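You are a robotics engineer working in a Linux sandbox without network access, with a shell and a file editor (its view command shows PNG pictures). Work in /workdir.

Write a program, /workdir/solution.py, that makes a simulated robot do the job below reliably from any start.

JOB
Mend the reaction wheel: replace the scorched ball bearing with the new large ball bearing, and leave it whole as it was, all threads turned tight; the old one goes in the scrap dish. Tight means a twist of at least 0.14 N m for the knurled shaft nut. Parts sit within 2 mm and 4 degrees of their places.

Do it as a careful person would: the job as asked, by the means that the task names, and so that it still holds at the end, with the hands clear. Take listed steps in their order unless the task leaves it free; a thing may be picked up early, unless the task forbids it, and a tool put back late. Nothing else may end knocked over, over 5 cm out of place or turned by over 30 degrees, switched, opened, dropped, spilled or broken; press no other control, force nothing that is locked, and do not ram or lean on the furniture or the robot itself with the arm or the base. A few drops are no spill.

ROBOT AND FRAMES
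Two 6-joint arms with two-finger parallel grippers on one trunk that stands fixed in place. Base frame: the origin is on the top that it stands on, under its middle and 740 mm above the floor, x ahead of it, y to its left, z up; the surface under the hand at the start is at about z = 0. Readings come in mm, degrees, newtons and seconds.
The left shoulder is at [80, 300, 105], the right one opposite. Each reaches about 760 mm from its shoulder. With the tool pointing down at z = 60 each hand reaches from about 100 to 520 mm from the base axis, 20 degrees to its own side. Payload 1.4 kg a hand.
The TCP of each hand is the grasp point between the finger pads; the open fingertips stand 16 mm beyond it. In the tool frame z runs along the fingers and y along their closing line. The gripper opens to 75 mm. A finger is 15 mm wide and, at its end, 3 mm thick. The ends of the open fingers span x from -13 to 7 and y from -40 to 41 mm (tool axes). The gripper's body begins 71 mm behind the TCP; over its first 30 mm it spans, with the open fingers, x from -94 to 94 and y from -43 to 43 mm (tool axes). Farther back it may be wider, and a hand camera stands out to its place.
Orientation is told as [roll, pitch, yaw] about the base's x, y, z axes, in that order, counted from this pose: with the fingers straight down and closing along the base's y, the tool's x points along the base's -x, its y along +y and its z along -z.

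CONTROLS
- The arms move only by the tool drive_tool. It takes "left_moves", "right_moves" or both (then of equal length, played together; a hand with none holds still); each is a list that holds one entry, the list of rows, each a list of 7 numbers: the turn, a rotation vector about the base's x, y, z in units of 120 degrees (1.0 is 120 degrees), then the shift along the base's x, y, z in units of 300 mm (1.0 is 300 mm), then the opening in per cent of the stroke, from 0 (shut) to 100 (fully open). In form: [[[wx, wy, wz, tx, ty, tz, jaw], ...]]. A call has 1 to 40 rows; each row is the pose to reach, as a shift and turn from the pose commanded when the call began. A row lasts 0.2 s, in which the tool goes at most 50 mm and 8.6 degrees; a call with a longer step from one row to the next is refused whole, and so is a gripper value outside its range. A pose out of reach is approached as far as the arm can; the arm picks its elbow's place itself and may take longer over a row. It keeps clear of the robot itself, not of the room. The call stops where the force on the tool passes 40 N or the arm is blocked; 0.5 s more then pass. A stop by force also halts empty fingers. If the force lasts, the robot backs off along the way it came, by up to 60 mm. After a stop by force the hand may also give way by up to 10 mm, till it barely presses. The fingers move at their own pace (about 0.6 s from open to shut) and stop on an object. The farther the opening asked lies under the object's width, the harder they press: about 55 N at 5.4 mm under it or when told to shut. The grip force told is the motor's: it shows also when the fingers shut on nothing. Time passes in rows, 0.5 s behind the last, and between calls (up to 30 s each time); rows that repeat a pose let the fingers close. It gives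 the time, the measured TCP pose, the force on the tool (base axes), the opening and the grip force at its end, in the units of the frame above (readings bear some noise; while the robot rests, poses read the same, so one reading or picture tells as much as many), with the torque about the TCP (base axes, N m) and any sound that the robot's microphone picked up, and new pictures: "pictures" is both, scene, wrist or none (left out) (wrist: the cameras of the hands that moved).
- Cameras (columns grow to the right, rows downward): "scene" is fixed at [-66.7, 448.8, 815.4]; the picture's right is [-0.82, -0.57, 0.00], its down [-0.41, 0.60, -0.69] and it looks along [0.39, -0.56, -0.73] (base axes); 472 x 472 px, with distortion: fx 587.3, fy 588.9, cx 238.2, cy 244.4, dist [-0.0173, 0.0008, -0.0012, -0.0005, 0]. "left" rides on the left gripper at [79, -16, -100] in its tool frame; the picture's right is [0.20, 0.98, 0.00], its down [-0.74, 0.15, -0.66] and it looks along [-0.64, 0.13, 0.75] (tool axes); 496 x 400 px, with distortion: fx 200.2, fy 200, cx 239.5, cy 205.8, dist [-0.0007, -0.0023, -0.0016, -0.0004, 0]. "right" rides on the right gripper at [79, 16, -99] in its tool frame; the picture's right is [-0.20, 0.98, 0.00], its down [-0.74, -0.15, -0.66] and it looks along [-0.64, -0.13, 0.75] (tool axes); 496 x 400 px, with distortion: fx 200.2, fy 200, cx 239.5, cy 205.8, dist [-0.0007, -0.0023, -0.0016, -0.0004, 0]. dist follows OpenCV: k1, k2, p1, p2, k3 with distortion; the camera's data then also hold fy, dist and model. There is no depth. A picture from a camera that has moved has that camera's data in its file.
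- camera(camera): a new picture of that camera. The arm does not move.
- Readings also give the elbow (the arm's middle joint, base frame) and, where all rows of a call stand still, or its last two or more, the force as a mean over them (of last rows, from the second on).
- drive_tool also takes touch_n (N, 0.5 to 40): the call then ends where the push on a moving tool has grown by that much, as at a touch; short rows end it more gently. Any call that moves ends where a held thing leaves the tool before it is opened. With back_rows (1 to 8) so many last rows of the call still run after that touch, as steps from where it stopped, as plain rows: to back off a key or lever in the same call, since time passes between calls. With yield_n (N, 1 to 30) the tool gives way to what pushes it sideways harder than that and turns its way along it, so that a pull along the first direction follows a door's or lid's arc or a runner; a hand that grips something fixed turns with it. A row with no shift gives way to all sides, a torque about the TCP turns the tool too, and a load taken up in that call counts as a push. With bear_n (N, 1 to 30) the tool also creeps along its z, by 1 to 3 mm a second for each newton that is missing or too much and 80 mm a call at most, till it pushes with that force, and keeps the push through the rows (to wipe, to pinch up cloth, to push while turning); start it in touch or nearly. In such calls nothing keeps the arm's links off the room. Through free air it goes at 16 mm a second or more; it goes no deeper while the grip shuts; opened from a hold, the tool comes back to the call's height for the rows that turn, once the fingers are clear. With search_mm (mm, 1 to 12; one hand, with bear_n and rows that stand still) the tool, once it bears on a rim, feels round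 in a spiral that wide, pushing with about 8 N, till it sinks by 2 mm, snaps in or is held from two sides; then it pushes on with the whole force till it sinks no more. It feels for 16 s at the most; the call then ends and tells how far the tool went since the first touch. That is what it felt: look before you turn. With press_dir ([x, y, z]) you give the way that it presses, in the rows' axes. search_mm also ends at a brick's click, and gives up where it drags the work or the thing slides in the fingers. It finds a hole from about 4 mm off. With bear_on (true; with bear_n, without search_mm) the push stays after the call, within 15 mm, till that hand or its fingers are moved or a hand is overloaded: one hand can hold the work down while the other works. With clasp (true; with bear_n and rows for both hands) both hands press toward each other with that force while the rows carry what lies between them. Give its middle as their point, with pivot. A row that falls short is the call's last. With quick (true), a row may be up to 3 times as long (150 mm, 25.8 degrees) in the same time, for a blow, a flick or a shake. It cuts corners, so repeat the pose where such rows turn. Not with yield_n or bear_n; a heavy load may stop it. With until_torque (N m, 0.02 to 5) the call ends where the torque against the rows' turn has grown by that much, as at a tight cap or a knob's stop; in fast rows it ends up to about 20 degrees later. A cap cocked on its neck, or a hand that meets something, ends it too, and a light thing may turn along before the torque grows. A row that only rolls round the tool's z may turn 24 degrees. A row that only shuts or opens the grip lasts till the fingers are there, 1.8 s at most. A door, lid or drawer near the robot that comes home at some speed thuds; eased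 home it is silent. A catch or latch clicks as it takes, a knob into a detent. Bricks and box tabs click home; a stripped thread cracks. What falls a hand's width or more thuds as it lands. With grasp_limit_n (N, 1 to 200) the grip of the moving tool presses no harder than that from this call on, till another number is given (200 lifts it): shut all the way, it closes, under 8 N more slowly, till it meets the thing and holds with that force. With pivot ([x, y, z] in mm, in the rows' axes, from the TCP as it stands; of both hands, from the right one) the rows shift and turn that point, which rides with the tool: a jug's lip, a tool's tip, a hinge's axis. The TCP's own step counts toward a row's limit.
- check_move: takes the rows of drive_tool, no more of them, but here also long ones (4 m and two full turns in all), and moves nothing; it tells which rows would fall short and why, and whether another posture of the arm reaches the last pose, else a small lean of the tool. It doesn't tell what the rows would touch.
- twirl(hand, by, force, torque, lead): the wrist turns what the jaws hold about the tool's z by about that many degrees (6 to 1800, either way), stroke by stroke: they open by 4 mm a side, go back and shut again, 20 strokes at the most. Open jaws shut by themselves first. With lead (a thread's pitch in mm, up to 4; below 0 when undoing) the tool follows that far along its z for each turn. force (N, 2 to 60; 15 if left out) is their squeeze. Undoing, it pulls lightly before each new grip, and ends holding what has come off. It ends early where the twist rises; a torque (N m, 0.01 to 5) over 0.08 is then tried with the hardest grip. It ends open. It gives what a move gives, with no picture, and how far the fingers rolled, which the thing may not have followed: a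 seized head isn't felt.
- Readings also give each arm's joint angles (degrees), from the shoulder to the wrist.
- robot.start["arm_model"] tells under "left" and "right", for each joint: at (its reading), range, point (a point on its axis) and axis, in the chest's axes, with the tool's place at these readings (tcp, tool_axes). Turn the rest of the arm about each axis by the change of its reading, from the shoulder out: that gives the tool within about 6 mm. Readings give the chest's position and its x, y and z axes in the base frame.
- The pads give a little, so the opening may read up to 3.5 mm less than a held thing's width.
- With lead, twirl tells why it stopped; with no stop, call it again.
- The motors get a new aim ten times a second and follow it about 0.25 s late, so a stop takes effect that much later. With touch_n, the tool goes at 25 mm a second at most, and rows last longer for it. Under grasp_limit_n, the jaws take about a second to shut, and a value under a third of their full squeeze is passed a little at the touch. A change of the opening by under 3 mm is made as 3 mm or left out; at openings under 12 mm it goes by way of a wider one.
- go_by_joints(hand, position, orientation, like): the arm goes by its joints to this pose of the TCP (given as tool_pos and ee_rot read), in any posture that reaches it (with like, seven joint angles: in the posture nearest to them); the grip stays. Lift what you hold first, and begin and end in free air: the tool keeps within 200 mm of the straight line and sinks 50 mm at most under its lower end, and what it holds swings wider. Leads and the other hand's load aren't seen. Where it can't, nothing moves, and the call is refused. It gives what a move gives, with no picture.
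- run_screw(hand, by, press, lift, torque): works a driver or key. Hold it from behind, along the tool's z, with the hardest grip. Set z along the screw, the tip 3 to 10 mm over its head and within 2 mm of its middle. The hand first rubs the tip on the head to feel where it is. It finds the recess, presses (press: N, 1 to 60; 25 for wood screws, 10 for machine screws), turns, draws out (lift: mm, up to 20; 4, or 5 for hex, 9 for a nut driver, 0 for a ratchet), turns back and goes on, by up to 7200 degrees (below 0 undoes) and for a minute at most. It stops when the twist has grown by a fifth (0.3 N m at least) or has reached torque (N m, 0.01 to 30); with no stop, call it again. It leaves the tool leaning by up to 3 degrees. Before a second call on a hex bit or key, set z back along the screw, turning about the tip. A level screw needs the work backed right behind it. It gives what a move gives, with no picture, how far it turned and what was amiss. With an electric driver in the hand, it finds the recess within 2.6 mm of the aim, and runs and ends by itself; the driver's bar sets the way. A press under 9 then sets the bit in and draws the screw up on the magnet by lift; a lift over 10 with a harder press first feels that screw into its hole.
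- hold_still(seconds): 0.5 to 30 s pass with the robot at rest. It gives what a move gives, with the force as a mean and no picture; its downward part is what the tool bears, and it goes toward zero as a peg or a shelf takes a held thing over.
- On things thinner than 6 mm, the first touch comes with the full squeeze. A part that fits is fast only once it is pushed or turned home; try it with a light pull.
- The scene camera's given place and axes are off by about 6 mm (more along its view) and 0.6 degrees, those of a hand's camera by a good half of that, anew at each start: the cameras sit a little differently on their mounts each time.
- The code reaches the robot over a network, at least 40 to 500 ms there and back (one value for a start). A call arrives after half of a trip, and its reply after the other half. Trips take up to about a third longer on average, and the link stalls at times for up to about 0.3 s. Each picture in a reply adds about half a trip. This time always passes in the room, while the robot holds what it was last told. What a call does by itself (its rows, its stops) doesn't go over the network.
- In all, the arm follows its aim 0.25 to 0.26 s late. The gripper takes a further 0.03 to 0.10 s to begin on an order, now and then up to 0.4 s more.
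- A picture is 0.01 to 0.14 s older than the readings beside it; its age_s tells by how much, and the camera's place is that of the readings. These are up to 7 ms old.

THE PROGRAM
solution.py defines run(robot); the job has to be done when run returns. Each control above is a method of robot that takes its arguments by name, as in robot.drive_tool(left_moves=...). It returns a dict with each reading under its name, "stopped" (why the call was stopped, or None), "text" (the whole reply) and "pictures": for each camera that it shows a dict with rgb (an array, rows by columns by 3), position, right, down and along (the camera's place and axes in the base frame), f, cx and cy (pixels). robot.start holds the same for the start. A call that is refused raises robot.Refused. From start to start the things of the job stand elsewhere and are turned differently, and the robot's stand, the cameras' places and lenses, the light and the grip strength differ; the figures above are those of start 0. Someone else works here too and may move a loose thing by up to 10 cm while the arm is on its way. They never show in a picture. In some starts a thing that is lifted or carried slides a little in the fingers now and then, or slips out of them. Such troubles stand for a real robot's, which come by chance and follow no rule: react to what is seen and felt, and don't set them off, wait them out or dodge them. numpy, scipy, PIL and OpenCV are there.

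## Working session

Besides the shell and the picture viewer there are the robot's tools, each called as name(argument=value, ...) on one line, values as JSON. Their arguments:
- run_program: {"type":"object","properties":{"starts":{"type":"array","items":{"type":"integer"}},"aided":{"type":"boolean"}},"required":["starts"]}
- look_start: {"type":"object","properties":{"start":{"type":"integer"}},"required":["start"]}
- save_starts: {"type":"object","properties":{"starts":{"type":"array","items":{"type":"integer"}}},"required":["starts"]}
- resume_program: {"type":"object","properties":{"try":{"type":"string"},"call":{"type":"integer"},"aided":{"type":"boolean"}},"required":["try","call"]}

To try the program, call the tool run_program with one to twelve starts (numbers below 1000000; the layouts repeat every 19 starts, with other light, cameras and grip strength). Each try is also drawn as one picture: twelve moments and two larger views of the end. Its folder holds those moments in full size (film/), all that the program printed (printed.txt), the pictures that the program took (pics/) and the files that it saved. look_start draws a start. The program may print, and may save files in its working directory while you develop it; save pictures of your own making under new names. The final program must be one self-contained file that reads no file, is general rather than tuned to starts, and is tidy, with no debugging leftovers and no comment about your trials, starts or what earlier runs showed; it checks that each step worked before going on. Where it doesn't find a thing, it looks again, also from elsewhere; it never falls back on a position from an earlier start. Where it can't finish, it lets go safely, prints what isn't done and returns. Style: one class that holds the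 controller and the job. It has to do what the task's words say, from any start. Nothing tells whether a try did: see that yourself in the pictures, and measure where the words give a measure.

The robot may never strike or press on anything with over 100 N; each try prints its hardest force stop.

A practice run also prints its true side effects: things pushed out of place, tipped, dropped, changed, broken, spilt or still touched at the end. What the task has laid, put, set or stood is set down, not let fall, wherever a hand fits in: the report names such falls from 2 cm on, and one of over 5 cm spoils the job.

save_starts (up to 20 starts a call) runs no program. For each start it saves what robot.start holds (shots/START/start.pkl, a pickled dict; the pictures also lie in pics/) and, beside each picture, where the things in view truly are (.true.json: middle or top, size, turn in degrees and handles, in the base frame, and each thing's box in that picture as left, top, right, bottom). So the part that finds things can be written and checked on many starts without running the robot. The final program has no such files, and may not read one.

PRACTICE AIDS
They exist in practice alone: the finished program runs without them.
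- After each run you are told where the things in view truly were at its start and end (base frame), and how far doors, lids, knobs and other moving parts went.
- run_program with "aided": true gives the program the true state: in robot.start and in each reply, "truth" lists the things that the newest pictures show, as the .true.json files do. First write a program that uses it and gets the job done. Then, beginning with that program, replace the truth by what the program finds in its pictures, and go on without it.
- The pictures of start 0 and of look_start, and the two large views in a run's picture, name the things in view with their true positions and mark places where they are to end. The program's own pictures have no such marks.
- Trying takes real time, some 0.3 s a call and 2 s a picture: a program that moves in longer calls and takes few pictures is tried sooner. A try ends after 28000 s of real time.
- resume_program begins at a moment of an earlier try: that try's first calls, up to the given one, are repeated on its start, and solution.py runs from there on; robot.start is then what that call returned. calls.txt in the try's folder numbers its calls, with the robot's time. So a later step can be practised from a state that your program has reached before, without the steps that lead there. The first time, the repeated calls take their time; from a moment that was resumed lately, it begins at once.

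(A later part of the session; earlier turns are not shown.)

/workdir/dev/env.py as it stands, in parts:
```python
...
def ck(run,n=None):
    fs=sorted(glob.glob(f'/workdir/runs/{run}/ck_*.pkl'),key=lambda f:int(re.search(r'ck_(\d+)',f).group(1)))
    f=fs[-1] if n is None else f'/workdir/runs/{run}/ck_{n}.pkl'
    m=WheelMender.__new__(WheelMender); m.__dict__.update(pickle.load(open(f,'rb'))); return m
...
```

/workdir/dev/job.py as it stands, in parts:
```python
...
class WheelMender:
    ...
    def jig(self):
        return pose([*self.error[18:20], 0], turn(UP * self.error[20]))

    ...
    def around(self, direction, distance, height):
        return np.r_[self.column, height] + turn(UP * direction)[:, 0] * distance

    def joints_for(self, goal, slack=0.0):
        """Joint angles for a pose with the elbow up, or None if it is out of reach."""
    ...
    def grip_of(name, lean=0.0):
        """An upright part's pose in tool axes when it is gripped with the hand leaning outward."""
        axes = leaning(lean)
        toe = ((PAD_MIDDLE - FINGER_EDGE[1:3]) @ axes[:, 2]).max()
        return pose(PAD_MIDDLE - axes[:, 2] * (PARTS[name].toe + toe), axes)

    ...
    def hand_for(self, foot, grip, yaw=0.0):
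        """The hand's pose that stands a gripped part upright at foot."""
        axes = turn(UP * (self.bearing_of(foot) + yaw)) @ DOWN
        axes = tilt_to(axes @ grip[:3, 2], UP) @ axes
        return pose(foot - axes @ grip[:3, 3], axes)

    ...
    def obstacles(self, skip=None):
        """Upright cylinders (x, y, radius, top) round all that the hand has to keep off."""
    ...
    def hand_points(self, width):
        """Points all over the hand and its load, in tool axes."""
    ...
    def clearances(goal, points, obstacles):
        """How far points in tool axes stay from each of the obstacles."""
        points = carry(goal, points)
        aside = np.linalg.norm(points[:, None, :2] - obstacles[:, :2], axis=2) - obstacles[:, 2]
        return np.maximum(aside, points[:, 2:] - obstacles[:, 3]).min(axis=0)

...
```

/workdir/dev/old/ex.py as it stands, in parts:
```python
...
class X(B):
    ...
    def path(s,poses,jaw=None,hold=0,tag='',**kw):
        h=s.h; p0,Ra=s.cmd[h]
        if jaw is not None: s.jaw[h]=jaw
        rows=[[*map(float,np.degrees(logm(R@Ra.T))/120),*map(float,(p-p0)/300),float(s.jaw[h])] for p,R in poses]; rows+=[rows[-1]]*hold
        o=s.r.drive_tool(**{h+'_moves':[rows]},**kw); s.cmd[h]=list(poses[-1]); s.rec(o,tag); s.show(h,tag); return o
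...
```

run_program(starts=[144,145,146,147,148,149,150,151,152,153,154,135], aided=true)

```text
start 144: the program ran to its end; ended at 611 s after 265 calls; force stops 0; side effects: none; picture: runs/055_start144/film.png
truly, at the start (base frame, mm): large ball bearing middle [73.0, 106.0, 5.0], turned 106.0 degrees; wheel cover middle [270.0, 180.0, 61.0], turned -90.0 degrees; scrap dish inside top [247.0, -61.0, 4.0], turned -8.0 degrees; leaflet middle [555.0, 79.0, 133.0], turned -95.0 degrees; scrap dish middle [247.0, -61.0, 11.0], turned -8.0 degrees
truly, at the end (base frame, mm): wheel cover middle [270.0, 180.0, 61.0], turned -129.0 degrees; scorched ball bearing middle [245.0, -63.0, 9.0], turned -123.0 degrees; scrap dish inside top [246.0, -61.0, 4.0], turned -8.0 degrees; scrap dish middle [246.0, -61.0, 11.0], turned -8.0 degrees; metal wrist band middle [197.0, -620.0, 30.0], turned -90.0 degrees; wrist band tester test button middle [347.0, -735.0, 83.0], slid to -0.0 (shut 0.0, open 5.0); metal wrist band middle [197.0, -762.0, 30.0], turned -60.0 degrees; leaflet middle [555.0, 79.0, 133.0], turned -95.0 degrees
truly, parts that move: wrist band tester test button slides from 0 (shut) to 5 (open) mm: -0 at the start, -0 to -0 on the way, -0 at the end
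## drop cover at [10 36 98] call 14
Trying again, as the cover slipped out of the fingers.
Trying again, as the cover could not be gripped.
## inspect cover 29-41 at [9 40] est [-12 -2 63] tilt 11 true [-13 -3 62] tilt 11
## hold cover yaw 44 lean 10
## drop nut at [-12 -16 86] call 95
Trying again, as the nut slipped out of the fingers.
The wheel is mended.
   TRUTH large bal [0 0] z26 tilt0 | wheel cov [0 0] z18 tilt0 | scrap dis [-24 -241] z0 tilt0 | flywheel [0 0] z27 tilt0 | small bal [0 0] z54 tilt0 | knurled s [0 0] z65 tilt0 | scorched  [-25 -243] z4 tilt0

start 145: the program ran to its end; ended at 463 s after 208 calls; force stops 0; side effects: none; picture: runs/055_start145/film.png
truly, at the start (base frame, mm): large ball bearing middle [78.0, -52.0, 5.0], turned -161.0 degrees; wheel cover middle [220.0, 130.0, 61.0], turned -90.0 degrees; scrap dish inside top [270.0, -160.0, 4.0], turned -90.0 degrees; scrap dish middle [270.0, -160.0, 11.0], turned -90.0 degrees; leaflet middle [489.0, 147.0, 133.0], turned -82.0 degrees
truly, at the end (base frame, mm): wheel cover middle [220.0, 130.0, 61.0], turned -97.0 degrees; scorched ball bearing middle [271.0, -160.0, 9.0], turned -108.0 degrees; scrap dish inside top [270.0, -160.0, 4.0], turned -90.0 degrees; scrap dish middle [270.0, -160.0, 11.0], turned -90.0 degrees; metal wrist band middle [147.0, -670.0, 30.0], turned -90.0 degrees; wrist band tester test button middle [297.0, -785.0, 83.0], slid to -0.0 (shut 0.0, open 5.0); leaflet middle [489.0, 147.0, 133.0], turned -82.0 degrees; metal wrist band middle [147.0, -812.0, 30.0], turned -60.0 degrees
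truly, parts that move: wrist band tester test button slides from 0 (shut) to 5 (open) mm: -0 at the start, -0 to -0 on the way, -0 at the end
## drop cover at [60 170 97] call 15
Trying again, as the cover slipped out of the fingers.
## inspect cover 20-26 at [58 172] est [87 186 42] tilt 1 true [89 185 43] tilt 0
## drop old bearing at [49 -293 15] call 94
## hold new bearing yaw 0 lean -5
The wheel is mended.
   TRUTH large bal [0 0] z26 tilt0 | wheel cov [0 0] z18 tilt0 | scrap dis [50 -290] z0 tilt0 | flywheel [0 0] z27 tilt0 | small bal [0 0] z54 tilt0 | knurled s [0 0] z65 tilt0 | scorched  [51 -290] z4 tilt0

start 146: the program ran to its end; ended at 2706 s after 1220 calls; force stops 0; side effects: none; picture: runs/055_start146/film.png
truly, at the start (base frame, mm): large ball bearing middle [89.0, -87.0, 5.0], turned -97.0 degrees; wheel cover middle [270.0, 80.0, 61.0], turned -90.0 degrees; scrap dish inside top [320.0, -210.0, 4.0], turned -90.0 degrees; scrap dish middle [320.0, -210.0, 11.0], turned -90.0 degrees; leaflet middle [476.0, 170.0, 133.0], turned -92.0 degrees
truly, at the end (base frame, mm): flywheel middle [270.0, 80.0, 41.0], turned -90.0 degrees; small ball bearing middle [270.0, 80.0, 59.0], turned -90.0 degrees; knurled shaft nut middle [270.0, 80.0, 72.0], turned -148.0 degrees; wheel cover middle [178.0, 389.0, 39.0], turned 147.0 degrees; scorched ball bearing middle [321.0, -212.0, 9.0], turned -106.0 degrees; scrap dish inside top [320.0, -210.0, 4.0], turned -90.0 degrees; scrap dish middle [320.0, -210.0, 11.0], turned -90.0 degrees; metal wrist band middle [197.0, -720.0, 30.0], turned -90.0 degrees; wrist band tester test button middle [347.0, -835.0, 83.0], slid to -0.0 (shut 0.0, open 5.0); leaflet middle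 [476.0, 171.0, 133.0], turned -92.0 degrees; metal wrist band middle [197.0, -862.0, 30.0], turned -60.0 degrees
truly, parts that move: wrist band tester test button slides from 0 (shut) to 5 (open) mm: -0 at the start, -0 to -0 on the way, -0 at the end; soldering station power switch turns from 0 (shut) to 38 (open) degrees: -0 at the start, -0 to -0 on the way, -0 at the end
 [-65 212 52] tilt 18 true [-76 222 39] tilt 128
## hold cover yaw 12 lean -15
Trying again, as the cover could not be gripped.
## inspect cover 236-242 at [-52 214] est - true [-87 242 39] tilt 131
## inspect cover 246-252 at [-44 200] est - true [-87 242 39] tilt 131
## inspect cover 256-262 at [-35 238] est - true [-87 242 39] tilt 131
## inspect cover 270-276 at [104 46] est - true [-87 242 39] tilt 131
## inspect cover 280-286 at [-91 236] est - true [-87 242 39] tilt 131
## inspect cover 286-292 at [-69 210] est [-59 217 75] tilt 49 true [-87 242 39] tilt 131
## hold cover yaw -37 lean -10
Trying again, as the cover could not be gripped.
## inspect cover 300-306 at [-82 239] est - true [-87 242 39] tilt 131
## inspect cover 308-314 at [-43 201] est - true [-87 242 39] tilt 131
## inspect cover 318-324 at [-35 238] est - true [-87 242 39] tilt 131
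## inspect cover 336-342 at [153 -87] est - true [-87 242 39] tilt 131
## inspect cover 346-350 at [-108 214] est - true [-87 242 39] tilt 131
## inspect cover 350-356 at [-59 249] est - true [-87 242 39] tilt 131
## inspect cover 358-364 at [105 48] est - true [-87 242 39] tilt 131
## inspect cover 386-392 at [103 16] est - true [-87 242 39] tilt 131
Trying again, as the cover was not found.
## inspect cover 416-416 at [-87 240] est - true [-87 242 39] tilt 131
## inspect cover 434-440 at [155 -38] est - true [-87 242 39] tilt 131
The other hand could not help, as the cover was not found.
## inspect cover 495-501 at [-82 239] est - true [-87 242 39] tilt 131
## inspect cover 503-509 at [-93 236] est - true [-82 298 39] tilt 131
## inspect cover 509-515 at [-43 201] est - true [-92 309 39] tilt 131
## inspect cover 515-521 at [-52 236] est - true [-92 309 39] tilt 131
## inspect cover 527-533 at [-58 289] est - true [-92 309 39] tilt 131
## inspect cover 539-545 at [-74 327] est - true [-92 309 39] tilt 131
## inspect cover 549-555 at [153 -88] est - true [-92 309 39] tilt 131
## inspect cover 561-567 at [-27 306] est - true [-92 309 39] tilt 131
## inspect cover 589-595 at [101 -31] est - true [-92 309 39] tilt 131
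Trying again, as the cover was not found.
## inspect cover 619-619 at [-87 240] est - true [-92 309 39] tilt 131
## inspect cover 625-631 at [110 -23] est - true [-92 309 39] tilt 131
   TRUTH large bal [0 0] z26 tilt0 | wheel cov [-92 309] z-35 tilt131 | scrap dis [50 -290] z0 tilt0 | flywheel [0 0] z27 tilt0 | small bal [0 0] z54 tilt0 | knurled s [0 0] z65 tilt0 | scorched  [51 -292] z4 tilt0

start 147: the program ran to its end; ended at 1846 s after 971 calls; force stops 0; side effects: none; picture: runs/055_start147/film.png
truly, at the start (base frame, mm): large ball bearing middle [86.0, 70.0, 5.0], turned 171.0 degrees; wheel cover middle [220.0, 130.0, 61.0], turned -90.0 degrees; scrap dish inside top [257.0, -41.0, 4.0], turned -104.0 degrees; leaflet middle [438.0, 131.0, 133.0], turned -93.0 degrees; scrap dish middle [257.0, -41.0, 11.0], turned -104.0 degrees
truly, at the end (base frame, mm): flywheel middle [220.0, 130.0, 41.0], turned -93.0 degrees; small ball bearing middle [220.0, 130.0, 59.0], turned -91.0 degrees; knurled shaft nut middle [308.0, 252.0, 14.0], turned 80.0 degrees; wheel cover middle [280.0, 391.0, 43.0], turned -24.0 degrees; scorched ball bearing middle [257.0, -41.0, 9.0], turned -104.0 degrees; scrap dish inside top [256.0, -41.0, 4.0], turned -104.0 degrees; leaflet middle [438.0, 131.0, 133.0], turned -93.0 degrees; metal wrist band middle [147.0, -670.0, 30.0], turned -90.0 degrees; scrap dish middle [256.0, -41.0, 11.0], turned -104.0 degrees; metal wrist band middle [147.0, -812.0, 30.0], turned -60.0 degrees
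truly, parts that move: wrist band tester test button slides from 0 (shut) to 5 (open) mm: -0 at the start, -0 to -0 on the way, -0 at the end
## drop nut at [13 122 83] call 60
Trying again, as the nut slipped out of the fingers.
## inspect nut 65-71 at [11 123] est [15 76 22] tilt 153 true [16 76 21] tilt 152
## hold nut yaw 49 lean 25
## inspect nut 93-99 at [-20 382] est [-31 378 8] tilt 179 true [-26 374 7] tilt 180
## hold nut yaw 60 lean -35
## drop nut at [45 206 113] call 107
Trying again, as the nut slipped out of the fingers.
## inspect nut 112-124 at [42 207] est [28 101 7] tilt 179 true [29 100 7] tilt 180
## hold nut yaw -45 lean 35
## inspect nut 219-225 at [-28 382] est [-32 374 8] tilt 179 true [-22 381 14] tilt 138
## hold nut yaw 60 lean -35
## inspect nut 237-243 at [85 126] est [89 131 13] tilt 92 true [91 129 14] tilt 90
## hold nut yaw -1 lean 30
## inspect nut 255-261 at [80 127] est [89 128 14] tilt 93 true [90 126 14] tilt 90
## hold nut yaw 1 lean 30
## inspect nut 272-278 at [81 130] est [86 128 14] tilt 92 true [88 126 14] tilt 90
## hold nut yaw -1 lean 30
## inspect nut 289-295 at [81 129] est [93 135 13] tilt 92 true [94 133 14] tilt 90
## hold nut yaw -0 lean 35
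Trying again, as the nut could not be stood upright.
## inspect nut 309-315 at [76 124] est [97 114 14] tilt 92 true [99 112 14] tilt 90
## hold nut yaw 1 lean 35
## inspect nut 326-332 at [73 123] est [94 118 14] tilt 92 true [95 116 14] tilt 90
## hold nut yaw 2 lean 30
## inspect nut 343-349 at [82 128] est [89 133 13] tilt 94 true [90 132 14] tilt 90
## hold nut yaw -2 lean 30
## inspect nut 360-366 at [81 129] est [83 126 13] tilt 93 true [84 125 14] tilt 90
## hold nut yaw -0 lean 30
## inspect nut 376-382 at [81 128] est - true [91 133 14] tilt 90
## inspect nut 384-396 at [25 -16] est [90 134 14] tilt 93 true [91 133 14] tilt 90
## hold nut yaw 1 lean 30
## inspect nut 406-412 at [81 128] est [86 122 14] tilt 94 true [88 121 14] tilt 90
## hold nut yaw 2 lean 30
Trying again, as the nut could not be stood upright.
## inspect nut 425-431 at [81 130] est [89 135 13] tilt 92 true [90 134 14] tilt 90
## hold nut yaw -3 lean 35
## inspect nut 444-450 at [78 129] est [82 127 13] tilt 93 true [83 126 14] tilt 90
## hold nut yaw 1 lean 30
## inspect nut 462-468 at [82 130] est [92 122 13] tilt 93 true [93 121 14] tilt 90
   TRUTH large bal [0 0] z26 tilt0 | wheel cov [60 261] z0 tilt0 | scrap dis [36 -171] z0 tilt0 | flywheel [0 0] z27 tilt0 | small bal [0 0] z54 tilt0 | knurled s [88 122] z-1 tilt90 | scorched  [37 -171] z4 tilt0

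start 148: the program ran to its end; ended at 528 s after 238 calls; force stops 0; side effects: none; picture: runs/055_start148/film.png
truly, at the start (base frame, mm): large ball bearing middle [326.0, -56.0, 5.0], turned -127.0 degrees; wheel cover middle [270.0, 80.0, 61.0], turned -90.0 degrees; scrap dish inside top [173.0, -166.0, 4.0], turned 121.0 degrees; leaflet middle [562.0, 165.0, 133.0], turned -87.0 degrees; scrap dish middle [173.0, -166.0, 11.0], turned 121.0 degrees
truly, at the end (base frame, mm): wheel cover middle [270.0, 80.0, 61.0], turned -15.0 degrees; scorched ball bearing middle [173.0, -166.0, 9.0], turned -121.0 degrees; scrap dish inside top [173.0, -166.0, 4.0], turned 120.0 degrees; scrap dish middle [173.0, -166.0, 11.0], turned 120.0 degrees; metal wrist band middle [197.0, -720.0, 30.0], turned -90.0 degrees; wrist band tester test button middle [347.0, -835.0, 83.0], slid to -0.0 (shut 0.0, open 5.0); metal wrist band middle [197.0, -862.0, 30.0], turned -60.0 degrees
truly, parts that move: wrist band tester test button slides from 0 (shut) to 5 (open) mm: -0 at the start, -0 to -0 on the way, -0 at the end
## drop cover at [31 148 96] call 13
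Trying again, as the cover slipped out of the fingers.
## inspect cover 18-30 at [31 148] est [14 86 64] tilt 23 true [13 88 62] tilt 24
## hold cover yaw -70 lean 25
## drop flywheel at [13 346 94] call 95
Trying again, as the flywheel slipped out of the fingers.
## inspect flywheel 100-106 at [14 346] est [12 348 19] tilt 1 true [9 345 15] tilt 0
The wheel is mended.
   TRUTH large bal [0 0] z26 tilt0 | wheel cov [0 0] z18 tilt0 | scrap dis [-97 -246] z0 tilt0 | flywheel [0 0] z27 tilt0 | small bal [0 0] z54 tilt0 | knurled s [0 0] z65 tilt0 | scorched  [-97 -246] z4 tilt0

start 149: the program ran to its end; ended at 587 s after 235 calls; force stops 0; side effects: none; picture: runs/055_start149/film.png
truly, at the start (base frame, mm): large ball bearing middle [128.0, 80.0, 5.0], turned 132.0 degrees; wheel cover middle [270.0, 80.0, 61.0], turned -90.0 degrees; scrap dish inside top [291.0, -94.0, 4.0], turned 104.0 degrees; scrap dish middle [291.0, -94.0, 11.0], turned 104.0 degrees; leaflet middle [519.0, -31.0, 133.0], turned -99.0 degrees
truly, at the end (base frame, mm): wheel cover middle [270.0, 80.0, 61.0], turned -111.0 degrees; scorched ball bearing middle [292.0, -93.0, 9.0], turned -103.0 degrees; scrap dish inside top [291.0, -94.0, 4.0], turned 104.0 degrees; scrap dish middle [291.0, -94.0, 11.0], turned 104.0 degrees; leaflet middle [519.0, -31.0, 133.0], turned -99.0 degrees; metal wrist band middle [197.0, -720.0, 30.0], turned -90.0 degrees; wrist band tester test button middle [347.0, -835.0, 83.0], slid to -0.0 (shut 0.0, open 5.0); metal wrist band middle [197.0, -862.0, 30.0], turned -60.0 degrees
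truly, parts that move: wrist band tester test button slides from 0 (shut) to 5 (open) mm: -0 at the start, -0 to -0 on the way, -0 at the end
## drop cover at [36 167 96] call 15
Trying again, as the cover slipped out of the fingers.
## inspect cover 20-32 at [34 169] est [54 228 43] tilt 1 true [55 227 43] tilt 0
## drop flywheel at [-19 387 97] call 88
Trying again, as the flywheel slipped out of the fingers.
## inspect flywheel 93-99 at [-26 386] est [-26 392 21] tilt 1 true [-19 389 15] tilt 0
The wheel is mended.
   TRUTH large bal [0 0] z26 tilt0 | wheel cov [0 0] z18 tilt0 | scrap dis [21 -174] z0 tilt0 | flywheel [0 0] z27 tilt0 | small bal [0 0] z54 tilt0 | knurled s [0 0] z65 tilt0 | scorched  [22 -173] z4 tilt0

start 150: the program ran to its end; ended at 482 s after 248 calls; force stops 0; side effects: none; picture: runs/055_start150/film.png
truly, at the start (base frame, mm): large ball bearing middle [129.0, 48.0, 5.0], turned 164.0 degrees; wheel cover middle [270.0, 80.0, 61.0], turned -90.0 degrees; scrap dish inside top [298.0, -102.0, 4.0], turned 81.0 degrees; scrap dish middle [298.0, -102.0, 11.0], turned 81.0 degrees; leaflet middle [550.0, 29.0, 133.0], turned -103.0 degrees
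truly, at the end (base frame, mm): wheel cover middle [270.0, 80.0, 61.0], turned -17.0 degrees; scorched ball bearing middle [297.0, -102.0, 9.0], turned -104.0 degrees; scrap dish inside top [298.0, -102.0, 4.0], turned 81.0 degrees; scrap dish middle [298.0, -102.0, 11.0], turned 81.0 degrees; leaflet middle [550.0, 29.0, 133.0], turned -103.0 degrees; metal wrist band middle [197.0, -720.0, 30.0], turned -90.0 degrees; wrist band tester test button middle [347.0, -835.0, 83.0], slid to -0.0 (shut 0.0, open 5.0); metal wrist band middle [197.0, -862.0, 30.0], turned -60.0 degrees
truly, parts that move: wrist band tester test button slides from 0 (shut) to 5 (open) mm: -0 at the start, -0 to -0 on the way, -0 at the end
## drop cover at [10 47 98] call 15
Trying again, as the cover slipped out of the fingers.
## inspect cover 20-26 at [9 48] est [12 39 72] tilt 21 true [13 39 71] tilt 20
## hold cover yaw -75 lean 20
## drop cover at [-1 0 30] call 231
The wheel is mended.
   TRUTH large bal [0 0] z26 tilt0 | wheel cov [0 0] z18 tilt0 | scrap dis [28 -182] z0 tilt0 | flywheel [0 0] z27 tilt0 | small bal [0 0] z54 tilt0 | knurled s [0 0] z65 tilt0 | scorched  [27 -182] z4 tilt0

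start 151: the program ran to its end; ended at 620 s after 309 calls; force stops 0; side effects: none; picture: runs/055_start151/film.png
truly, at the start (base frame, mm): large ball bearing middle [126.0, 196.0, 5.0], turned -130.0 degrees; wheel cover middle [270.0, 180.0, 61.0], turned -90.0 degrees; leaflet middle [512.0, 130.0, 133.0], turned -78.0 degrees; scrap dish middle [276.0, -7.0, 11.0], turned 2.0 degrees
truly, at the end (base frame, mm): wheel cover middle [270.0, 180.0, 61.0], turned -90.0 degrees; scorched ball bearing middle [277.0, -7.0, 9.0], turned -114.0 degrees; scrap dish inside top [276.0, -7.0, 4.0], turned 2.0 degrees; scrap dish middle [276.0, -7.0, 11.0], turned 2.0 degrees; metal wrist band middle [197.0, -620.0, 30.0], turned -90.0 degrees; leaflet middle [512.0, 130.0, 133.0], turned -78.0 degrees; wrist band tester test button middle [347.0, -735.0, 83.0], slid to -0.0 (shut 0.0, open 5.0); metal wrist band middle [197.0, -762.0, 30.0], turned -60.0 degrees
truly, parts that move: wrist band tester test button slides from 0 (shut) to 5 (open) mm: -0 at the start, -0 to -0 on the way, -0 at the end
## inspect new bearing 6-12 at [-1 0] est - true [-144 16 5] tilt 0
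## inspect new bearing 16-27 at [-145 11] est [-145 12 5] tilt 1 true [-144 16 5] tilt 0
## drop nut at [-3 -0 88] call 73
Trying again, as the nut slipped out of the fingers.
## inspect nut 78-84 at [-2 -1] est [39 -23 48] tilt 177 true [39 -24 48] tilt 180
## hold nut yaw 0 lean 35
## inspect nut 118-124 at [-41 302] est [-48 293 9] tilt 179 true [-33 300 15] tilt 137
## hold nut yaw 60 lean -35
## inspect nut 134-140 at [-40 302] est [-45 302 16] tilt 91 true [-40 301 14] tilt 90
## hold nut yaw 2 lean -20
## inspect nut 152-158 at [-43 298] est [-41 289 10] tilt 1 true [-36 287 7] tilt 0
The wheel is mended.
   TRUTH large bal [0 0] z26 tilt0 | wheel cov [0 0] z18 tilt0 | scrap dis [6 -187] z0 tilt0 | flywheel [0 0] z27 tilt0 | small bal [0 0] z54 tilt0 | knurled s [0 0] z65 tilt0 | scorched  [7 -187] z4 tilt0

start 152: the program ran to its end; ended at 569 s after 258 calls; force stops 0; side effects: none; picture: runs/055_start152/film.png
truly, at the start (base frame, mm): large ball bearing middle [182.0, -40.0, 5.0], turned 69.0 degrees; wheel cover middle [270.0, 80.0, 61.0], turned -90.0 degrees; scrap dish inside top [320.0, -210.0, 4.0], turned -90.0 degrees; scrap dish middle [320.0, -210.0, 11.0], turned -90.0 degrees; leaflet middle [584.0, -38.0, 133.0], turned -91.0 degrees
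truly, at the end (base frame, mm): wheel cover middle [270.0, 80.0, 61.0], turned -88.0 degrees; scorched ball bearing middle [323.0, -214.0, 9.0], turned -107.0 degrees; scrap dish middle [320.0, -210.0, 11.0], turned -90.0 degrees; metal wrist band middle [197.0, -720.0, 30.0], turned -90.0 degrees; leaflet middle [584.0, -38.0, 133.0], turned -91.0 degrees; wrist band tester test button middle [347.0, -835.0, 83.0], slid to -0.0 (shut 0.0, open 5.0); metal wrist band middle [197.0, -862.0, 30.0], turned -60.0 degrees
truly, parts that move: wrist band tester test button slides from 0 (shut) to 5 (open) mm: -0 at the start, -0 to -0 on the way, -0 at the end
## drop flywheel at [16 245 111] call 125
Trying again, as the flywheel slipped out of the fingers.
## inspect flywheel 130-142 at [15 246] est [12 302 21] tilt 2 true [12 300 15] tilt 0
Trying again, as the nut slipped out of the fingers.
## inspect nut 174-180 at [4 -125] est [3 -126 8] tilt 0 true [2 -125 7] tilt 0
## drop cover at [0 -0 37] call 238
Trying again, as the cover slipped out of the fingers.
The wheel is mended.
   TRUTH large bal [0 0] z26 tilt0 | wheel cov [0 0] z18 tilt0 | scrap dis [50 -290] z0 tilt0 | flywheel [0 0] z27 tilt0 | small bal [0 0] z54 tilt0 | knurled s [0 0] z65 tilt0 | scorched  [53 -294] z4 tilt0

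start 153: the program ran to its end; ended at 1424 s after 626 calls; force stops 0; side effects: none; picture: runs/055_start153/film.png
truly, at the start (base frame, mm): large ball bearing middle [108.0, -43.0, 5.0], turned 98.0 degrees; wheel cover middle [170.0, 80.0, 61.0], turned -90.0 degrees; scrap dish inside top [220.0, -210.0, 4.0], turned -90.0 degrees; scrap dish middle [220.0, -210.0, 11.0], turned -90.0 degrees; leaflet middle [474.0, -15.0, 133.0], turned -78.0 degrees
truly, at the end (base frame, mm): large ball bearing middle [108.0, -43.0, 5.0], turned 98.0 degrees; flywheel middle [170.0, 80.0, 41.0], turned -90.0 degrees; small ball bearing middle [170.0, 80.0, 59.0], turned -90.0 degrees; knurled shaft nut middle [170.0, 80.0, 72.0], turned -90.0 degrees; wheel cover middle [292.0, 59.0, 39.0], turned -20.0 degrees; scrap dish inside top [220.0, -210.0, 4.0], turned -90.0 degrees; leaflet middle [486.0, -10.0, 133.0], turned -76.0 degrees; scrap dish middle [220.0, -210.0, 11.0], turned -90.0 degrees; metal wrist band middle [97.0, -720.0, 30.0], turned -90.0 degrees; wrist band tester test button middle [247.0, -835.0, 83.0], slid to -0.0 (shut 0.0, open 5.0); metal wrist band middle [97.0, -862.0, 30.0], turned -60.0 degrees
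truly, parts that move: wrist band tester test button slides from 0 (shut) to 5 (open) mm: -0 at the start, -0 to -0 on the way, -0 at the end; soldering station power switch turns from 0 (shut) to 38 (open) degrees: -0 at the start, -0 to -0 on the way, -0 at the end
] est - true [106 -101 39] tilt 131
## inspect cover 62-68 at [121 -113] est - true [106 -101 39] tilt 131
## inspect cover 70-76 at [56 -120] est - true [106 -101 39] tilt 131
## inspect cover 80-92 at [39 -39] est - true [106 -101 39] tilt 131
## inspect cover 120-126 at [72 -141] est - true [106 -101 39] tilt 131
Trying again, as the cover was not found.
## inspect cover 156-162 at [7 92] est - true [106 -101 39] tilt 131
## inspect cover 166-172 at [-55 -117] est - true [106 -101 39] tilt 131
## inspect cover 172-178 at [12 -129] est - true [106 -101 39] tilt 131
## inspect cover 178-184 at [4 -89] est - true [106 -101 39] tilt 131
## inspect cover 188-194 at [133 -243] est - true [106 -101 39] tilt 131
## inspect cover 198-204 at [6 -158] est - true [106 -101 39] tilt 131
## inspect cover 204-210 at [-95 -88] est - true [106 -101 39] tilt 131
## inspect cover 212-218 at [72 -65] est - true [106 -101 39] tilt 131
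## inspect cover 222-228 at [16 -108] est - true [106 -101 39] tilt 131
## inspect cover 234-240 at [43 -63] est - true [106 -101 39] tilt 131
## inspect cover 242-248 at [86 -102] est - true [136 -91 39] tilt 131
## inspect cover 250-256 at [98 -142] est - true [136 -93 39] tilt 128
## inspect cover 256-262 at [124 -156] est - true [136 -93 39] tilt 128
## inspect cover 262-268 at [213 -310] est - true [136 -93 39] tilt 128
The other hand could not help, as the cover was not found.
## inspect cover 307-313 at [69 81] est - true [136 -93 39] tilt 128
## inspect cover 317-323 at [137 -77] est - true [136 -93 39] tilt 128
## inspect cover 327-333 at [104 -90] est - true [136 -93 39] tilt 128
## inspect cover 339-345 at [91 -62] est - true [136 -93 39] tilt 128
## inspect cover 373-379 at [148 -143] est - true [136 -93 39] tilt 128
Trying again, as the cover was not found.
## inspect cover 409-415 at [-20 82] est - true [136 -93 39] tilt 128
## inspect cover 419-425 at [38 -160] est - true [120 -87 39] tilt 128
## inspect cover 425-431 at [60 -124] est - true [125 -87 39] tilt 131
## inspect cover 435-441 at [50 -52] est - true [122 -21 39] tilt 131
## inspect cover 445-451 at [-147 -80] est - true [122 -21 39] tilt 131
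## inspect cover 453-459 at [193 -317] est - true [122 -21 39] tilt 131
## inspect cover 459-465 at [202 -356] est - true [122 -21 39] tilt 131
   TRUTH large bal [-62 -123] z0 tilt0 | wheel cov [122 -21] z-42 tilt131 | scrap dis [50 -290] z0 tilt0 | flywheel [0 0] z27 tilt0 | small bal [0 0] z54 tilt0 | knurled s [0 0] z65 tilt0

start 154: the program ran to its end; ended at 494 s after 253 calls; force stops 0; side effects: none; picture: runs/055_start154/film.png
truly, at the start (base frame, mm): large ball bearing middle [137.0, -141.0, 5.0], turned -111.0 degrees; wheel cover middle [220.0, 30.0, 61.0], turned -90.0 degrees; scrap dish inside top [270.0, -260.0, 4.0], turned -90.0 degrees; scrap dish middle [270.0, -260.0, 11.0], turned -90.0 degrees; leaflet middle [510.0, -56.0, 133.0], turned -74.0 degrees
truly, at the end (base frame, mm): wheel cover middle [220.0, 30.0, 61.0], turned -89.0 degrees; scorched ball bearing middle [266.0, -266.0, 9.0], turned -87.0 degrees; scrap dish inside top [270.0, -260.0, 4.0], turned -90.0 degrees; scrap dish middle [270.0, -260.0, 11.0], turned -90.0 degrees; leaflet middle [510.0, -56.0, 133.0], turned -74.0 degrees; metal wrist band middle [147.0, -770.0, 30.0], turned -90.0 degrees
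truly, parts that move: wrist band tester test button slides from 0 (shut) to 5 (open) mm: -0 at the start, -0 to -0 on the way, -0 at the end
## inspect new bearing 6-18 at [0 2] est [-85 -174 5] tilt 1 true [-83 -171 5] tilt 0
## drop old bearing at [1 -19 86] call 108
Trying again, as the old bearing slipped out of the fingers.
The wheel is mended.
   TRUTH large bal [0 0] z26 tilt0 | wheel cov [0 0] z18 tilt0 | scrap dis [50 -290] z0 tilt0 | flywheel [0 0] z27 tilt0 | small bal [0 0] z54 tilt0 | knurled s [0 0] z65 tilt0 | scorched  [46 -296] z4 tilt0

start 135: the program ran to its end; ended at 526 s after 250 calls; force stops 0; side effects: none; picture: runs/055_start135/film.png
truly, at the start (base frame, mm): large ball bearing middle [137.0, -141.0, 5.0], turned -111.0 degrees; wheel cover middle [220.0, 30.0, 61.0], turned -90.0 degrees; scrap dish inside top [270.0, -260.0, 4.0], turned -90.0 degrees; scrap dish middle [270.0, -260.0, 11.0], turned -90.0 degrees; leaflet middle [510.0, -56.0, 133.0], turned -74.0 degrees
truly, at the end (base frame, mm): wheel cover middle [220.0, 30.0, 61.0], turned -90.0 degrees; scorched ball bearing middle [270.0, -259.0, 9.0], turned -95.0 degrees; scrap dish inside top [270.0, -260.0, 4.0], turned -90.0 degrees; scrap dish middle [270.0, -260.0, 11.0], turned -90.0 degrees; leaflet middle [510.0, -56.0, 133.0], turned -74.0 degrees; metal wrist band middle [147.0, -770.0, 30.0], turned -90.0 degrees
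truly, parts that move: wrist band tester test button slides from 0 (shut) to 5 (open) mm: -0 at the start, -0 to -0 on the way, -0 at the end
## inspect new bearing 6-24 at [1 1] est [-141 -149 9] tilt 1 true [-136 -149 5] tilt 0
## drop new bearing at [-136 -150 75] call 113
Trying again, as the new bearing slipped out of the fingers.
## inspect new bearing 118-124 at [-136 -148] est [-142 -151 6] tilt 1 true [-139 -151 5] tilt 0
## drop cover at [1 1 36] call 231
The wheel is mended.
   TRUTH large bal [0 0] z26 tilt0 | wheel cov [0 0] z18 tilt0 | scrap dis [50 -290] z0 tilt0 | flywheel [0 1] z27 tilt0 | small bal [0 0] z54 tilt0 | knurled s [0 0] z65 tilt0 | scorched  [50 -289] z4 tilt0
```

```bash
cd /workdir; for r in 053_start135 055_start135 055_start154 055_start151; do echo == $r; sed -n 1,24p runs/$r/log.txt | grep -v " go \|reg " | cut -c1-200; done; echo; for r in runs/05[03]_* runs/055_*; do echo -n "$(basename $r):$(grep -m1 '== take the cover off' $r/log.txt | sed 's/.*checkpoint \([0-9]*\).*/\1/') "; done
```

```text
== 053_start135
== find the things: checkpoint 0 t=0 bias [0.00 0.00 0.00 0.00 0.00 0.00] lag [0.45 0.70 0.60 0.30 0.50 0.65] err [0.0 0.0 0.0 0.0 0.0 0.0] jig [0.0 0.0 0.0] {}
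   TRUTH large bal [-83 -171] z0 tilt0 | wheel cov [0 0] z18 tilt0 | scrap dis [50 -290] z0 tilt0
     dish None
     dish None
     dish (82, np.float64(0.91), '[49.6 -289.9 -6.1]', 90)
     dish None
     dish (103, np.float64(0.94), '[49.3 -291.1 0.6]', 90)
     fit new bearing 23 0.38 at [-82.69 -169.77 -2.05] tilt [-0.0 0.0] moved [0.1 -1.7 -2.0 -0.0 -0.0] sd [0.30 2.04 1.68 0.30 0.29]
     fit new bearing 26 0.43 at [-83.80 -171.28 2.47] tilt [-0.0 0.1] moved [0.0 -0.1 2.5 -0.1 -0.0] sd [0.68 2.19 1.80 0.30 0.30]
== take the cover off: checkpoint 6 t=13 bias [-0.07 -0.10 -0.09 0.03 0.24 0.26] lag [0.50 0.51 0.65 0.43 0.45 0.44] err [0.3 0.2 -0.9 -2.1 -0.7 2.2] jig [231.3 26.2 0.0] {'dish': '[49 -291]', 'new be
   TRUTH large bal [-83 -171] z0 tilt0 | wheel cov [0 0] z18 tilt0 | scrap dis [50 -290] z0 tilt0
== 055_start135
== find the things: checkpoint 0 t=0 bias [0.00 0.00 0.00 0.00 0.00 0.00] lag [0.45 0.70 0.60 0.30 0.50 0.65] err [0.0 0.0 0.0 0.0 0.0 0.0] jig [0.0 0.0 0.0] {}
   TRUTH large bal [-83 -171] z0 tilt0 | wheel cov [0 0] z18 tilt0 | scrap dis [50 -290] z0 tilt0
     dish None
     dish None
     dish (83, np.float64(0.91), '[53.2 -292.0 -5.9]', 90)
     dish None
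     dish (100, np.float64(0.91), '[49.2 -290.7 0.7]', 90)
     fit new bearing 20 0.33 at [-81.63 -168.42 -0.86] tilt [0.0 0.0] moved [0.4 -1.0 -0.9 -0.0 0.0] sd [0.29 2.00 1.65 0.30 0.29]
     fit new bearing 25 0.42 at [-83.38 -171.78 2.22] tilt [-0.0 0.1] moved [-0.0 -0.6 2.2 -0.1 -0.0] sd [0.67 2.18 1.80 0.30 0.30]
== 055_start154
== find the things: checkpoint 0 t=0 bias [0.00 0.00 0.00 0.00 0.00 0.00] lag [0.45 0.70 0.60 0.30 0.50 0.65] err [0.0 0.0 0.0 0.0 0.0 0.0] jig [0.0 0.0 0.0] {}
   TRUTH large bal [-83 -171] z0 tilt0 | wheel cov [0 0] z18 tilt0 | scrap dis [50 -290] z0 tilt0
     dish None
     dish None
     dish (86, np.float64(0.87), '[52.8 -291.0 -6.2]', 90)
     dish None
     dish (110, np.float64(1.0), '[49.3 -291.4 0.3]', 90)
     fit new bearing 8 1.00 at [-81.77 -163.08 0.84] tilt [-0.0 0.0] moved [-6.5 -0.5 0.8 -0.0 -0.0] sd [0.23 2.53 1.94 0.30 0.30]
     fit new bearing 23 0.38 at [-84.71 -169.57 -0.88] tilt [-0.0 0.0] moved [0.4 -0.3 -0.9 -0.0 -0.0] sd [0.33 2.03 1.66 0.30 0.29]
     fit new bearing 17 0.28 at [-84.25 -169.22 1.34] tilt [-0.0 0.1] moved [-0.2 2.0 1.3 -0.1 -0.0] sd [0.70 2.19 1.82 0.30 0.30]
== 055_start151
== find the things: checkpoint 0 t=0 bias [0.00 0.00 0.00 0.00 0.00 0.00] lag [0.45 0.70 0.60 0.30 0.50 0.65] err [0.0 0.0 0.0 0.0 0.0 0.0] jig [0.0 0.0 0.0] {}
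   TRUTH large bal [-144 16] z0 tilt0 | wheel cov [0 0] z18 tilt0 | scrap dis [6 -187] z0 tilt0
     dish None
     dish None
     dish (107, np.float64(0.97), '[5.5 -188.0 -2.4]', 4)
     dish (100, np.float64(0.91), '[6.5 -187.1 -0.8]', 4)
     dish (107, np.float64(0.97), '[5.2 -187.6 0.5]', 4)
     fit new bearing 7 0.12 at [179.34 80.59 0.26] tilt [-0.0 -0.0] moved [-10.7 12.3 0.3 0.0 -0.0] sd [2.21 0.68 2.05 0.30 0.30]

050_start114:6 050_start115:6 050_start116:6 050_start117:6 050_start118:6 050_start119:6 050_start120:6 050_start121:6 050_start122:6 050_start123:6 050_start124:6 050_start130:6 053_start125:6 053_start126:6 053_start127:6 053_start128:6 053_start129:18 053_start131:6 053_start132:27 053_start133:6 053_start134:6 053_start135:6 053_start137:6 053_start143:6 055_start135:24 055_start144:6 055_start145:6 055_start146:6 055_start147:6 055_start148:6 055_start149:6 055_start150:6 055_start151:27 055_start152:6 055_start153:6 055_start154:18 
```

```bash
cd /workdir; grep -n "## drop\|## inspect\|## hold\|Trying" runs/055_start146/log.txt | head -8 | cut -c1-200; grep -n "## drop\|## inspect\|## hold\|Trying" runs/055_start153/log.txt | head -6 | cut -c1-200; echo; echo "real slips in final-build runs:"; grep -H "slipped" runs/04[56]_*/printed.txt runs/029_*/printed.txt runs/020_*/printed.txt 2>/dev/null | cut -c1-120
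```

```text
33:## drop cover at [19 120 97] call 14
34:Trying again, as the cover slipped out of the fingers.
51:## inspect cover 19-25 at [18 121] est - true [-76 222 39] tilt 128
68:## inspect cover 35-41 at [152 -83] est - true [-76 222 39] tilt 128
79:## inspect cover 45-51 at [-74 229] est - true [-76 222 39] tilt 128
86:## inspect cover 51-57 at [-54 199] est [-65 212 52] tilt 18 true [-76 222 39] tilt 128
405:## hold cover yaw 12 lean -15
421:Trying again, as the cover could not be gripped.
31:## drop cover at [66 78 98] call 13
32:Trying again, as the cover slipped out of the fingers.
49:## inspect cover 18-24 at [66 80] est - true [106 -101 39] tilt 131
60:## inspect cover 28-34 at [87 -107] est - true [106 -101 39] tilt 131
67:## inspect cover 34-40 at [115 -141] est - true [106 -101 39] tilt 131
74:## inspect cover 40-46 at [94 -62] est - true [106 -101 39] tilt 131

real slips in final-build runs:
runs/045_start302/printed.txt:Trying again, as the nut slipped out of the fingers.
runs/045_start305/printed.txt:Trying again, as the flywheel slipped out of the fingers.
runs/045_start305/printed.txt:Trying again, as the new bearing slipped out of the fingers.
runs/045_start310/printed.txt:Trying again, as the flywheel slipped out of the fingers.
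runs/046_start314/printed.txt:Trying again, as the old bearing slipped out of the fingers.
runs/046_start315/printed.txt:Trying again, as the nut slipped out of the fingers.
runs/046_start319/printed.txt:Trying again, as the cover slipped out of the fingers.
runs/046_start320/printed.txt:Trying again, as the nut slipped out of the fingers.
runs/029_start201/printed.txt:Trying again, as the cover slipped out of the fingers.
runs/029_start202/printed.txt:Trying again, as the old bearing slipped out of the fingers.
runs/029_start209/printed.txt:Trying again, as the nut slipped out of the fingers.
runs/029_start211/printed.txt:Trying again, as the nut slipped out of the fingers.
```

```bash
cd /workdir; cat > /tmp/h.py <<'EOF'
import sys; sys.path.insert(0,'/workdir/dev')
from env import *
import glob
print(sorted(int(f.split('_')[-1][:-4]) for f in glob.glob('/workdir/runs/055_start147/ck_*')))
m=ck('055_start147')
for yaw in (0,75):
  for lean in (-35,-30,-25,-20,-15,-10):
    g=m.grip_of('nut',lean)
    ok=[d for d in range(100,600,10) if all(m.joints_for(m.hand_for(m.around(-20,d,h),g,yaw)) is not None for h in (0,30))]
    print(yaw,lean,ok[:1],ok[-1:])
ob=m.obstacles('nut'); pts=m.hand_points(48); foot=m.jig[:3,3]+[88,125,0]
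print(np.linalg.norm(foot[:2]-m.column))
for lean in range(-35,36,5):
    g=m.hand_for(foot,m.grip_of('nut',lean),0); c=m.clearances(g,pts,ob); print(lean,c.min().round(),ob[c.argmin()].round(),m.joints_for(g) is not None)
EOF
python3 /tmp/h.py; grep -n "==\|Trying" runs/055_start147/log.txt | cut -c1-60 | head -20; sed -n '/## inspect nut 219-225/,/## inspect nut 255-261/p' runs/055_start147/log.txt | cut -c1-190 | grep -v "reg \|fit " | head -60
```

```text
[0, 6, 19, 62, 65, 109, 112, 124, 138, 151, 176, 200, 201, 306, 309, 422, 425, 536, 539, 641, 644, 706, 709, 830, 833, 971]
0 -35 [100] [170]
0 -30 [100] [210]
0 -25 [100] [250]
0 -20 [100] [280]
0 -15 [100] [320]
0 -10 [100] [360]
75 -35 [100] [360]
75 -30 [100] [390]
75 -25 [100] [410]
75 -20 [100] [420]
75 -15 [100] [430]
75 -10 [100] [450]
270.0461362753099
-35 -17.0 [438. 210.  18. 180.] False
-30 -18.0 [438. 300.  18. 180.] False
-25 -17.0 [438. 210.  18. 180.] True
-20 -17.0 [438. 300.  18. 180.] True
-15 -17.0 [438. 300.  18. 180.] True
-10 -18.0 [438. 300.  18. 180.] True
-5 -15.0 [438. 300.  18. 180.] True
0 -15.0 [408. 180.  18. 105.] True
5 -14.0 [408. 210.  18. 105.] True
10 -14.0 [408. 300.  18. 105.] True
15 -12.0 [408. 300.  18. 105.] True
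20 -5.0 [408. 300.  18. 105.] True
25 2.0 [408. 270.  18. 105.] True
30 7.0 [408. 300.  18. 105.] True
35 8.0 [283. 181.  46.  12.] True
1:== find the things: checkpoint 0 t=0 bias [0.00 0.00 0.00 
23:== take the cover off: checkpoint 6 t=13 bias [0.21 0.05 
46:== take the nut off: checkpoint 19 t=43 bias [0.01 0.20 -
115:Trying again, as the nut slipped out of the fingers.
116:== recover: checkpoint 62 t=148 bias [0.20 0.23 -0.03 0.
125:== recovered: checkpoint 65 t=153 bias [0.27 0.12 -0.17 
192:Trying again, as the nut slipped out of the fingers.
193:== recover: checkpoint 109 t=226 bias [-0.12 0.00 0.04 -
202:== recovered: checkpoint 112 t=232 bias [0.06 0.10 -0.17
217:== take the flywheel off: checkpoint 124 t=264 bias [-0.
238:== scrap the old bearing: checkpoint 138 t=295 bias [0.0
260:== fit the new bearing: checkpoint 151 t=319 bias [-0.03
316:== fit the flywheel: checkpoint 176 t=353 bias [0.18 0.0
364:== fit the small bearing: checkpoint 200 t=392 bias [0.0
370:== tighten the nut: checkpoint 201 t=394 bias [0.03 -0.2
555:Trying again, as the nut could not be stood upright.
556:== recover: checkpoint 306 t=581 bias [-0.25 0.19 -0.19 
565:== recovered: checkpoint 309 t=588 bias [-0.26 0.13 0.06
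741:Trying again, as the nut could not be stood upright.
742:== recover: checkpoint 422 t=819 bias [-0.26 -0.12 0.12 
## inspect nut 219-225 at [-28 382] est [-32 374 8] tilt 179 true [-22 381 14] tilt 138
## hold nut yaw 60 lean -35
 227 t438 go [-27.3 379.3 55.5] miss [-0.5 1.0 0.4 -0.4 0.1 -0.0] F [-0.8 -2.6 -0.3] Tz -0.03 w 48.1 
 228 t440 go [-28.9 379.1 23.6] miss [1.0 1.2 0.6 0.5 -0.4 0.1] F [-0.7 -1.9 1.3] Tz 0.01 w 48.1 
 229 t441 go [-28.1 379.4 23.6] miss [-0.2 -4.7 -1.3 -0.7 0.1 -0.1] F [0.0 -0.7 -0.6] Tz -0.02 w 48.1 
 230 t442 go [-28.7 379.6 23.2] miss [0.4 0.4 -0.0 0.0 -0.1 0.1] F [-0.2 1.7 -0.2] Tz 0.02 w 48.1 
 231 jaw 0 -> 26.8 50.4 moved [-0.0 -0.5 -0.3 -0.1 -0.0 0.0]
 232 t444 go [-29.1 378.7 40.9] miss [-0.4 -0.4 0.9 0.1 0.1 -0.0] F [-1.0 0.2 -2.1] Tz -0.06 w 26.8 
 234 t453 go [76.2 127.5 36.1] miss [-0.0 -0.1 2.5 -0.2 -0.4 0.1] F [1.1 -1.2 0.8] Tz 0.08 w 26.8 
 235 t454 go [78.0 126.9 19.7] miss [-3.0 1.7 -3.1 0.6 0.8 0.3] F [-2.5 -0.2 6.5] Tz -0.01 w 26.8 {'push': -1.5}
 236 jaw 40 -> 39.8 0.1 moved [-1.9 0.7 -2.9 -0.0 0.3 0.0]
 237 t457 go [79.1 125.8 47.5] miss [-0.5 0.5 -1.5 0.2 0.0 -0.2] F [0.3 1.6 -2.0] Tz -0.02 w 39.8 
 239 t461 go [84.8 130.9 123.5] miss [-0.0 1.9 -1.7 0.1 -0.0 -0.2] F [-1.9 -1.4 -1.5] Tz 0.05 w 74.9 
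 241 t466 go [80.4 125.9 63.5] miss [3.1 -0.1 0.5 0.1 -0.3 -0.0] F [1.7 -0.1 1.0] Tz -0.04 w 74.9 
 243 t471 go [80.7 117.2 101.6] miss [0.6 0.6 1.8 0.3 -0.3 -0.1] F [0.4 -0.1 1.9] Tz 0.01 w 74.9 
## inspect nut 237-243 at [85 126] est [89 131 13] tilt 92 true [91 129 14] tilt 90
## hold nut yaw -1 lean 30
 245 t477 go [86.0 130.1 61.2] miss [-1.8 -0.4 -2.0 -0.0 0.4 0.0] F [0.7 -1.2 0.8] Tz 0.02 w 47.8 
 246 t479 go [86.0 130.1 26.2] miss [1.9 -0.2 -1.9 -0.0 -0.2 -0.0] F [0.2 0.6 0.9] Tz -0.02 w 47.8 
 247 t480 go [86.0 130.1 25.7] miss [0.3 -0.7 1.0 -0.4 -0.5 -0.0] F [0.3 -0.5 1.2] Tz 0.02 w 47.8 
 248 t481 go [86.0 130.1 25.7] miss [0.4 0.3 1.6 0.1 -0.0 0.3] F [1.6 -0.1 0.2] Tz -0.03 w 47.8 
 249 jaw 0 -> 26.3 50.0 moved [0.0 -0.5 0.1 -0.2 -0.1 -0.0]
 250 t483 go [85.6 129.1 42.5] miss [0.0 0.3 -0.2 0.1 0.2 0.0] F [-0.4 0.4 -1.2] Tz 0.03 w 26.3 
 252 t485 go [74.5 128.3 40.0] miss [-1.3 -1.1 -1.6 -0.0 0.4 -0.2] F [1.5 0.0 -0.5] Tz 0.03 w 26.3 
 253 t487 go [80.9 127.8 23.6] miss [1.1 1.0 -0.2 -0.0 -0.1 -0.5] F [-1.0 1.2 4.6] Tz -0.02 w 26.3 {'push': -1.5}
 254 jaw 40 -> 40.3 0.1 moved [-1.0 0.1 -2.3 0.1 0.6 -0.0]
 255 t489 go [78.8 127.0 49.0] miss [-1.0 0.2 1.9 0.0 0.0 0.0] F [1.5 1.1 -1.7] Tz -0.02 w 40.3 
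 257 t493 go [80.3 132.1 123.5] miss [-0.9 -0.7 1.8 -0.2 0.1 -0.2] F [-1.1 -0.1 -2.1] Tz 0.03 w 74.9 
 259 t498 go [75.9 127.0 63.5] miss [1.9 1.0 -0.3 -0.1 -0.2 -0.2] F [0.1 0.5 0.6] Tz -0.04 w 74.9 
 261 t503 go [76.2 118.3 101.6] miss [-0.7 0.7 1.3 0.3 -0.4 -0.1] F [0.3 0.1 0.7] Tz -0.03 w 74.9 
## inspect nut 255-261 at [80 127] est [89 128 14] tilt 93 true [90 126 14] tilt 90
```

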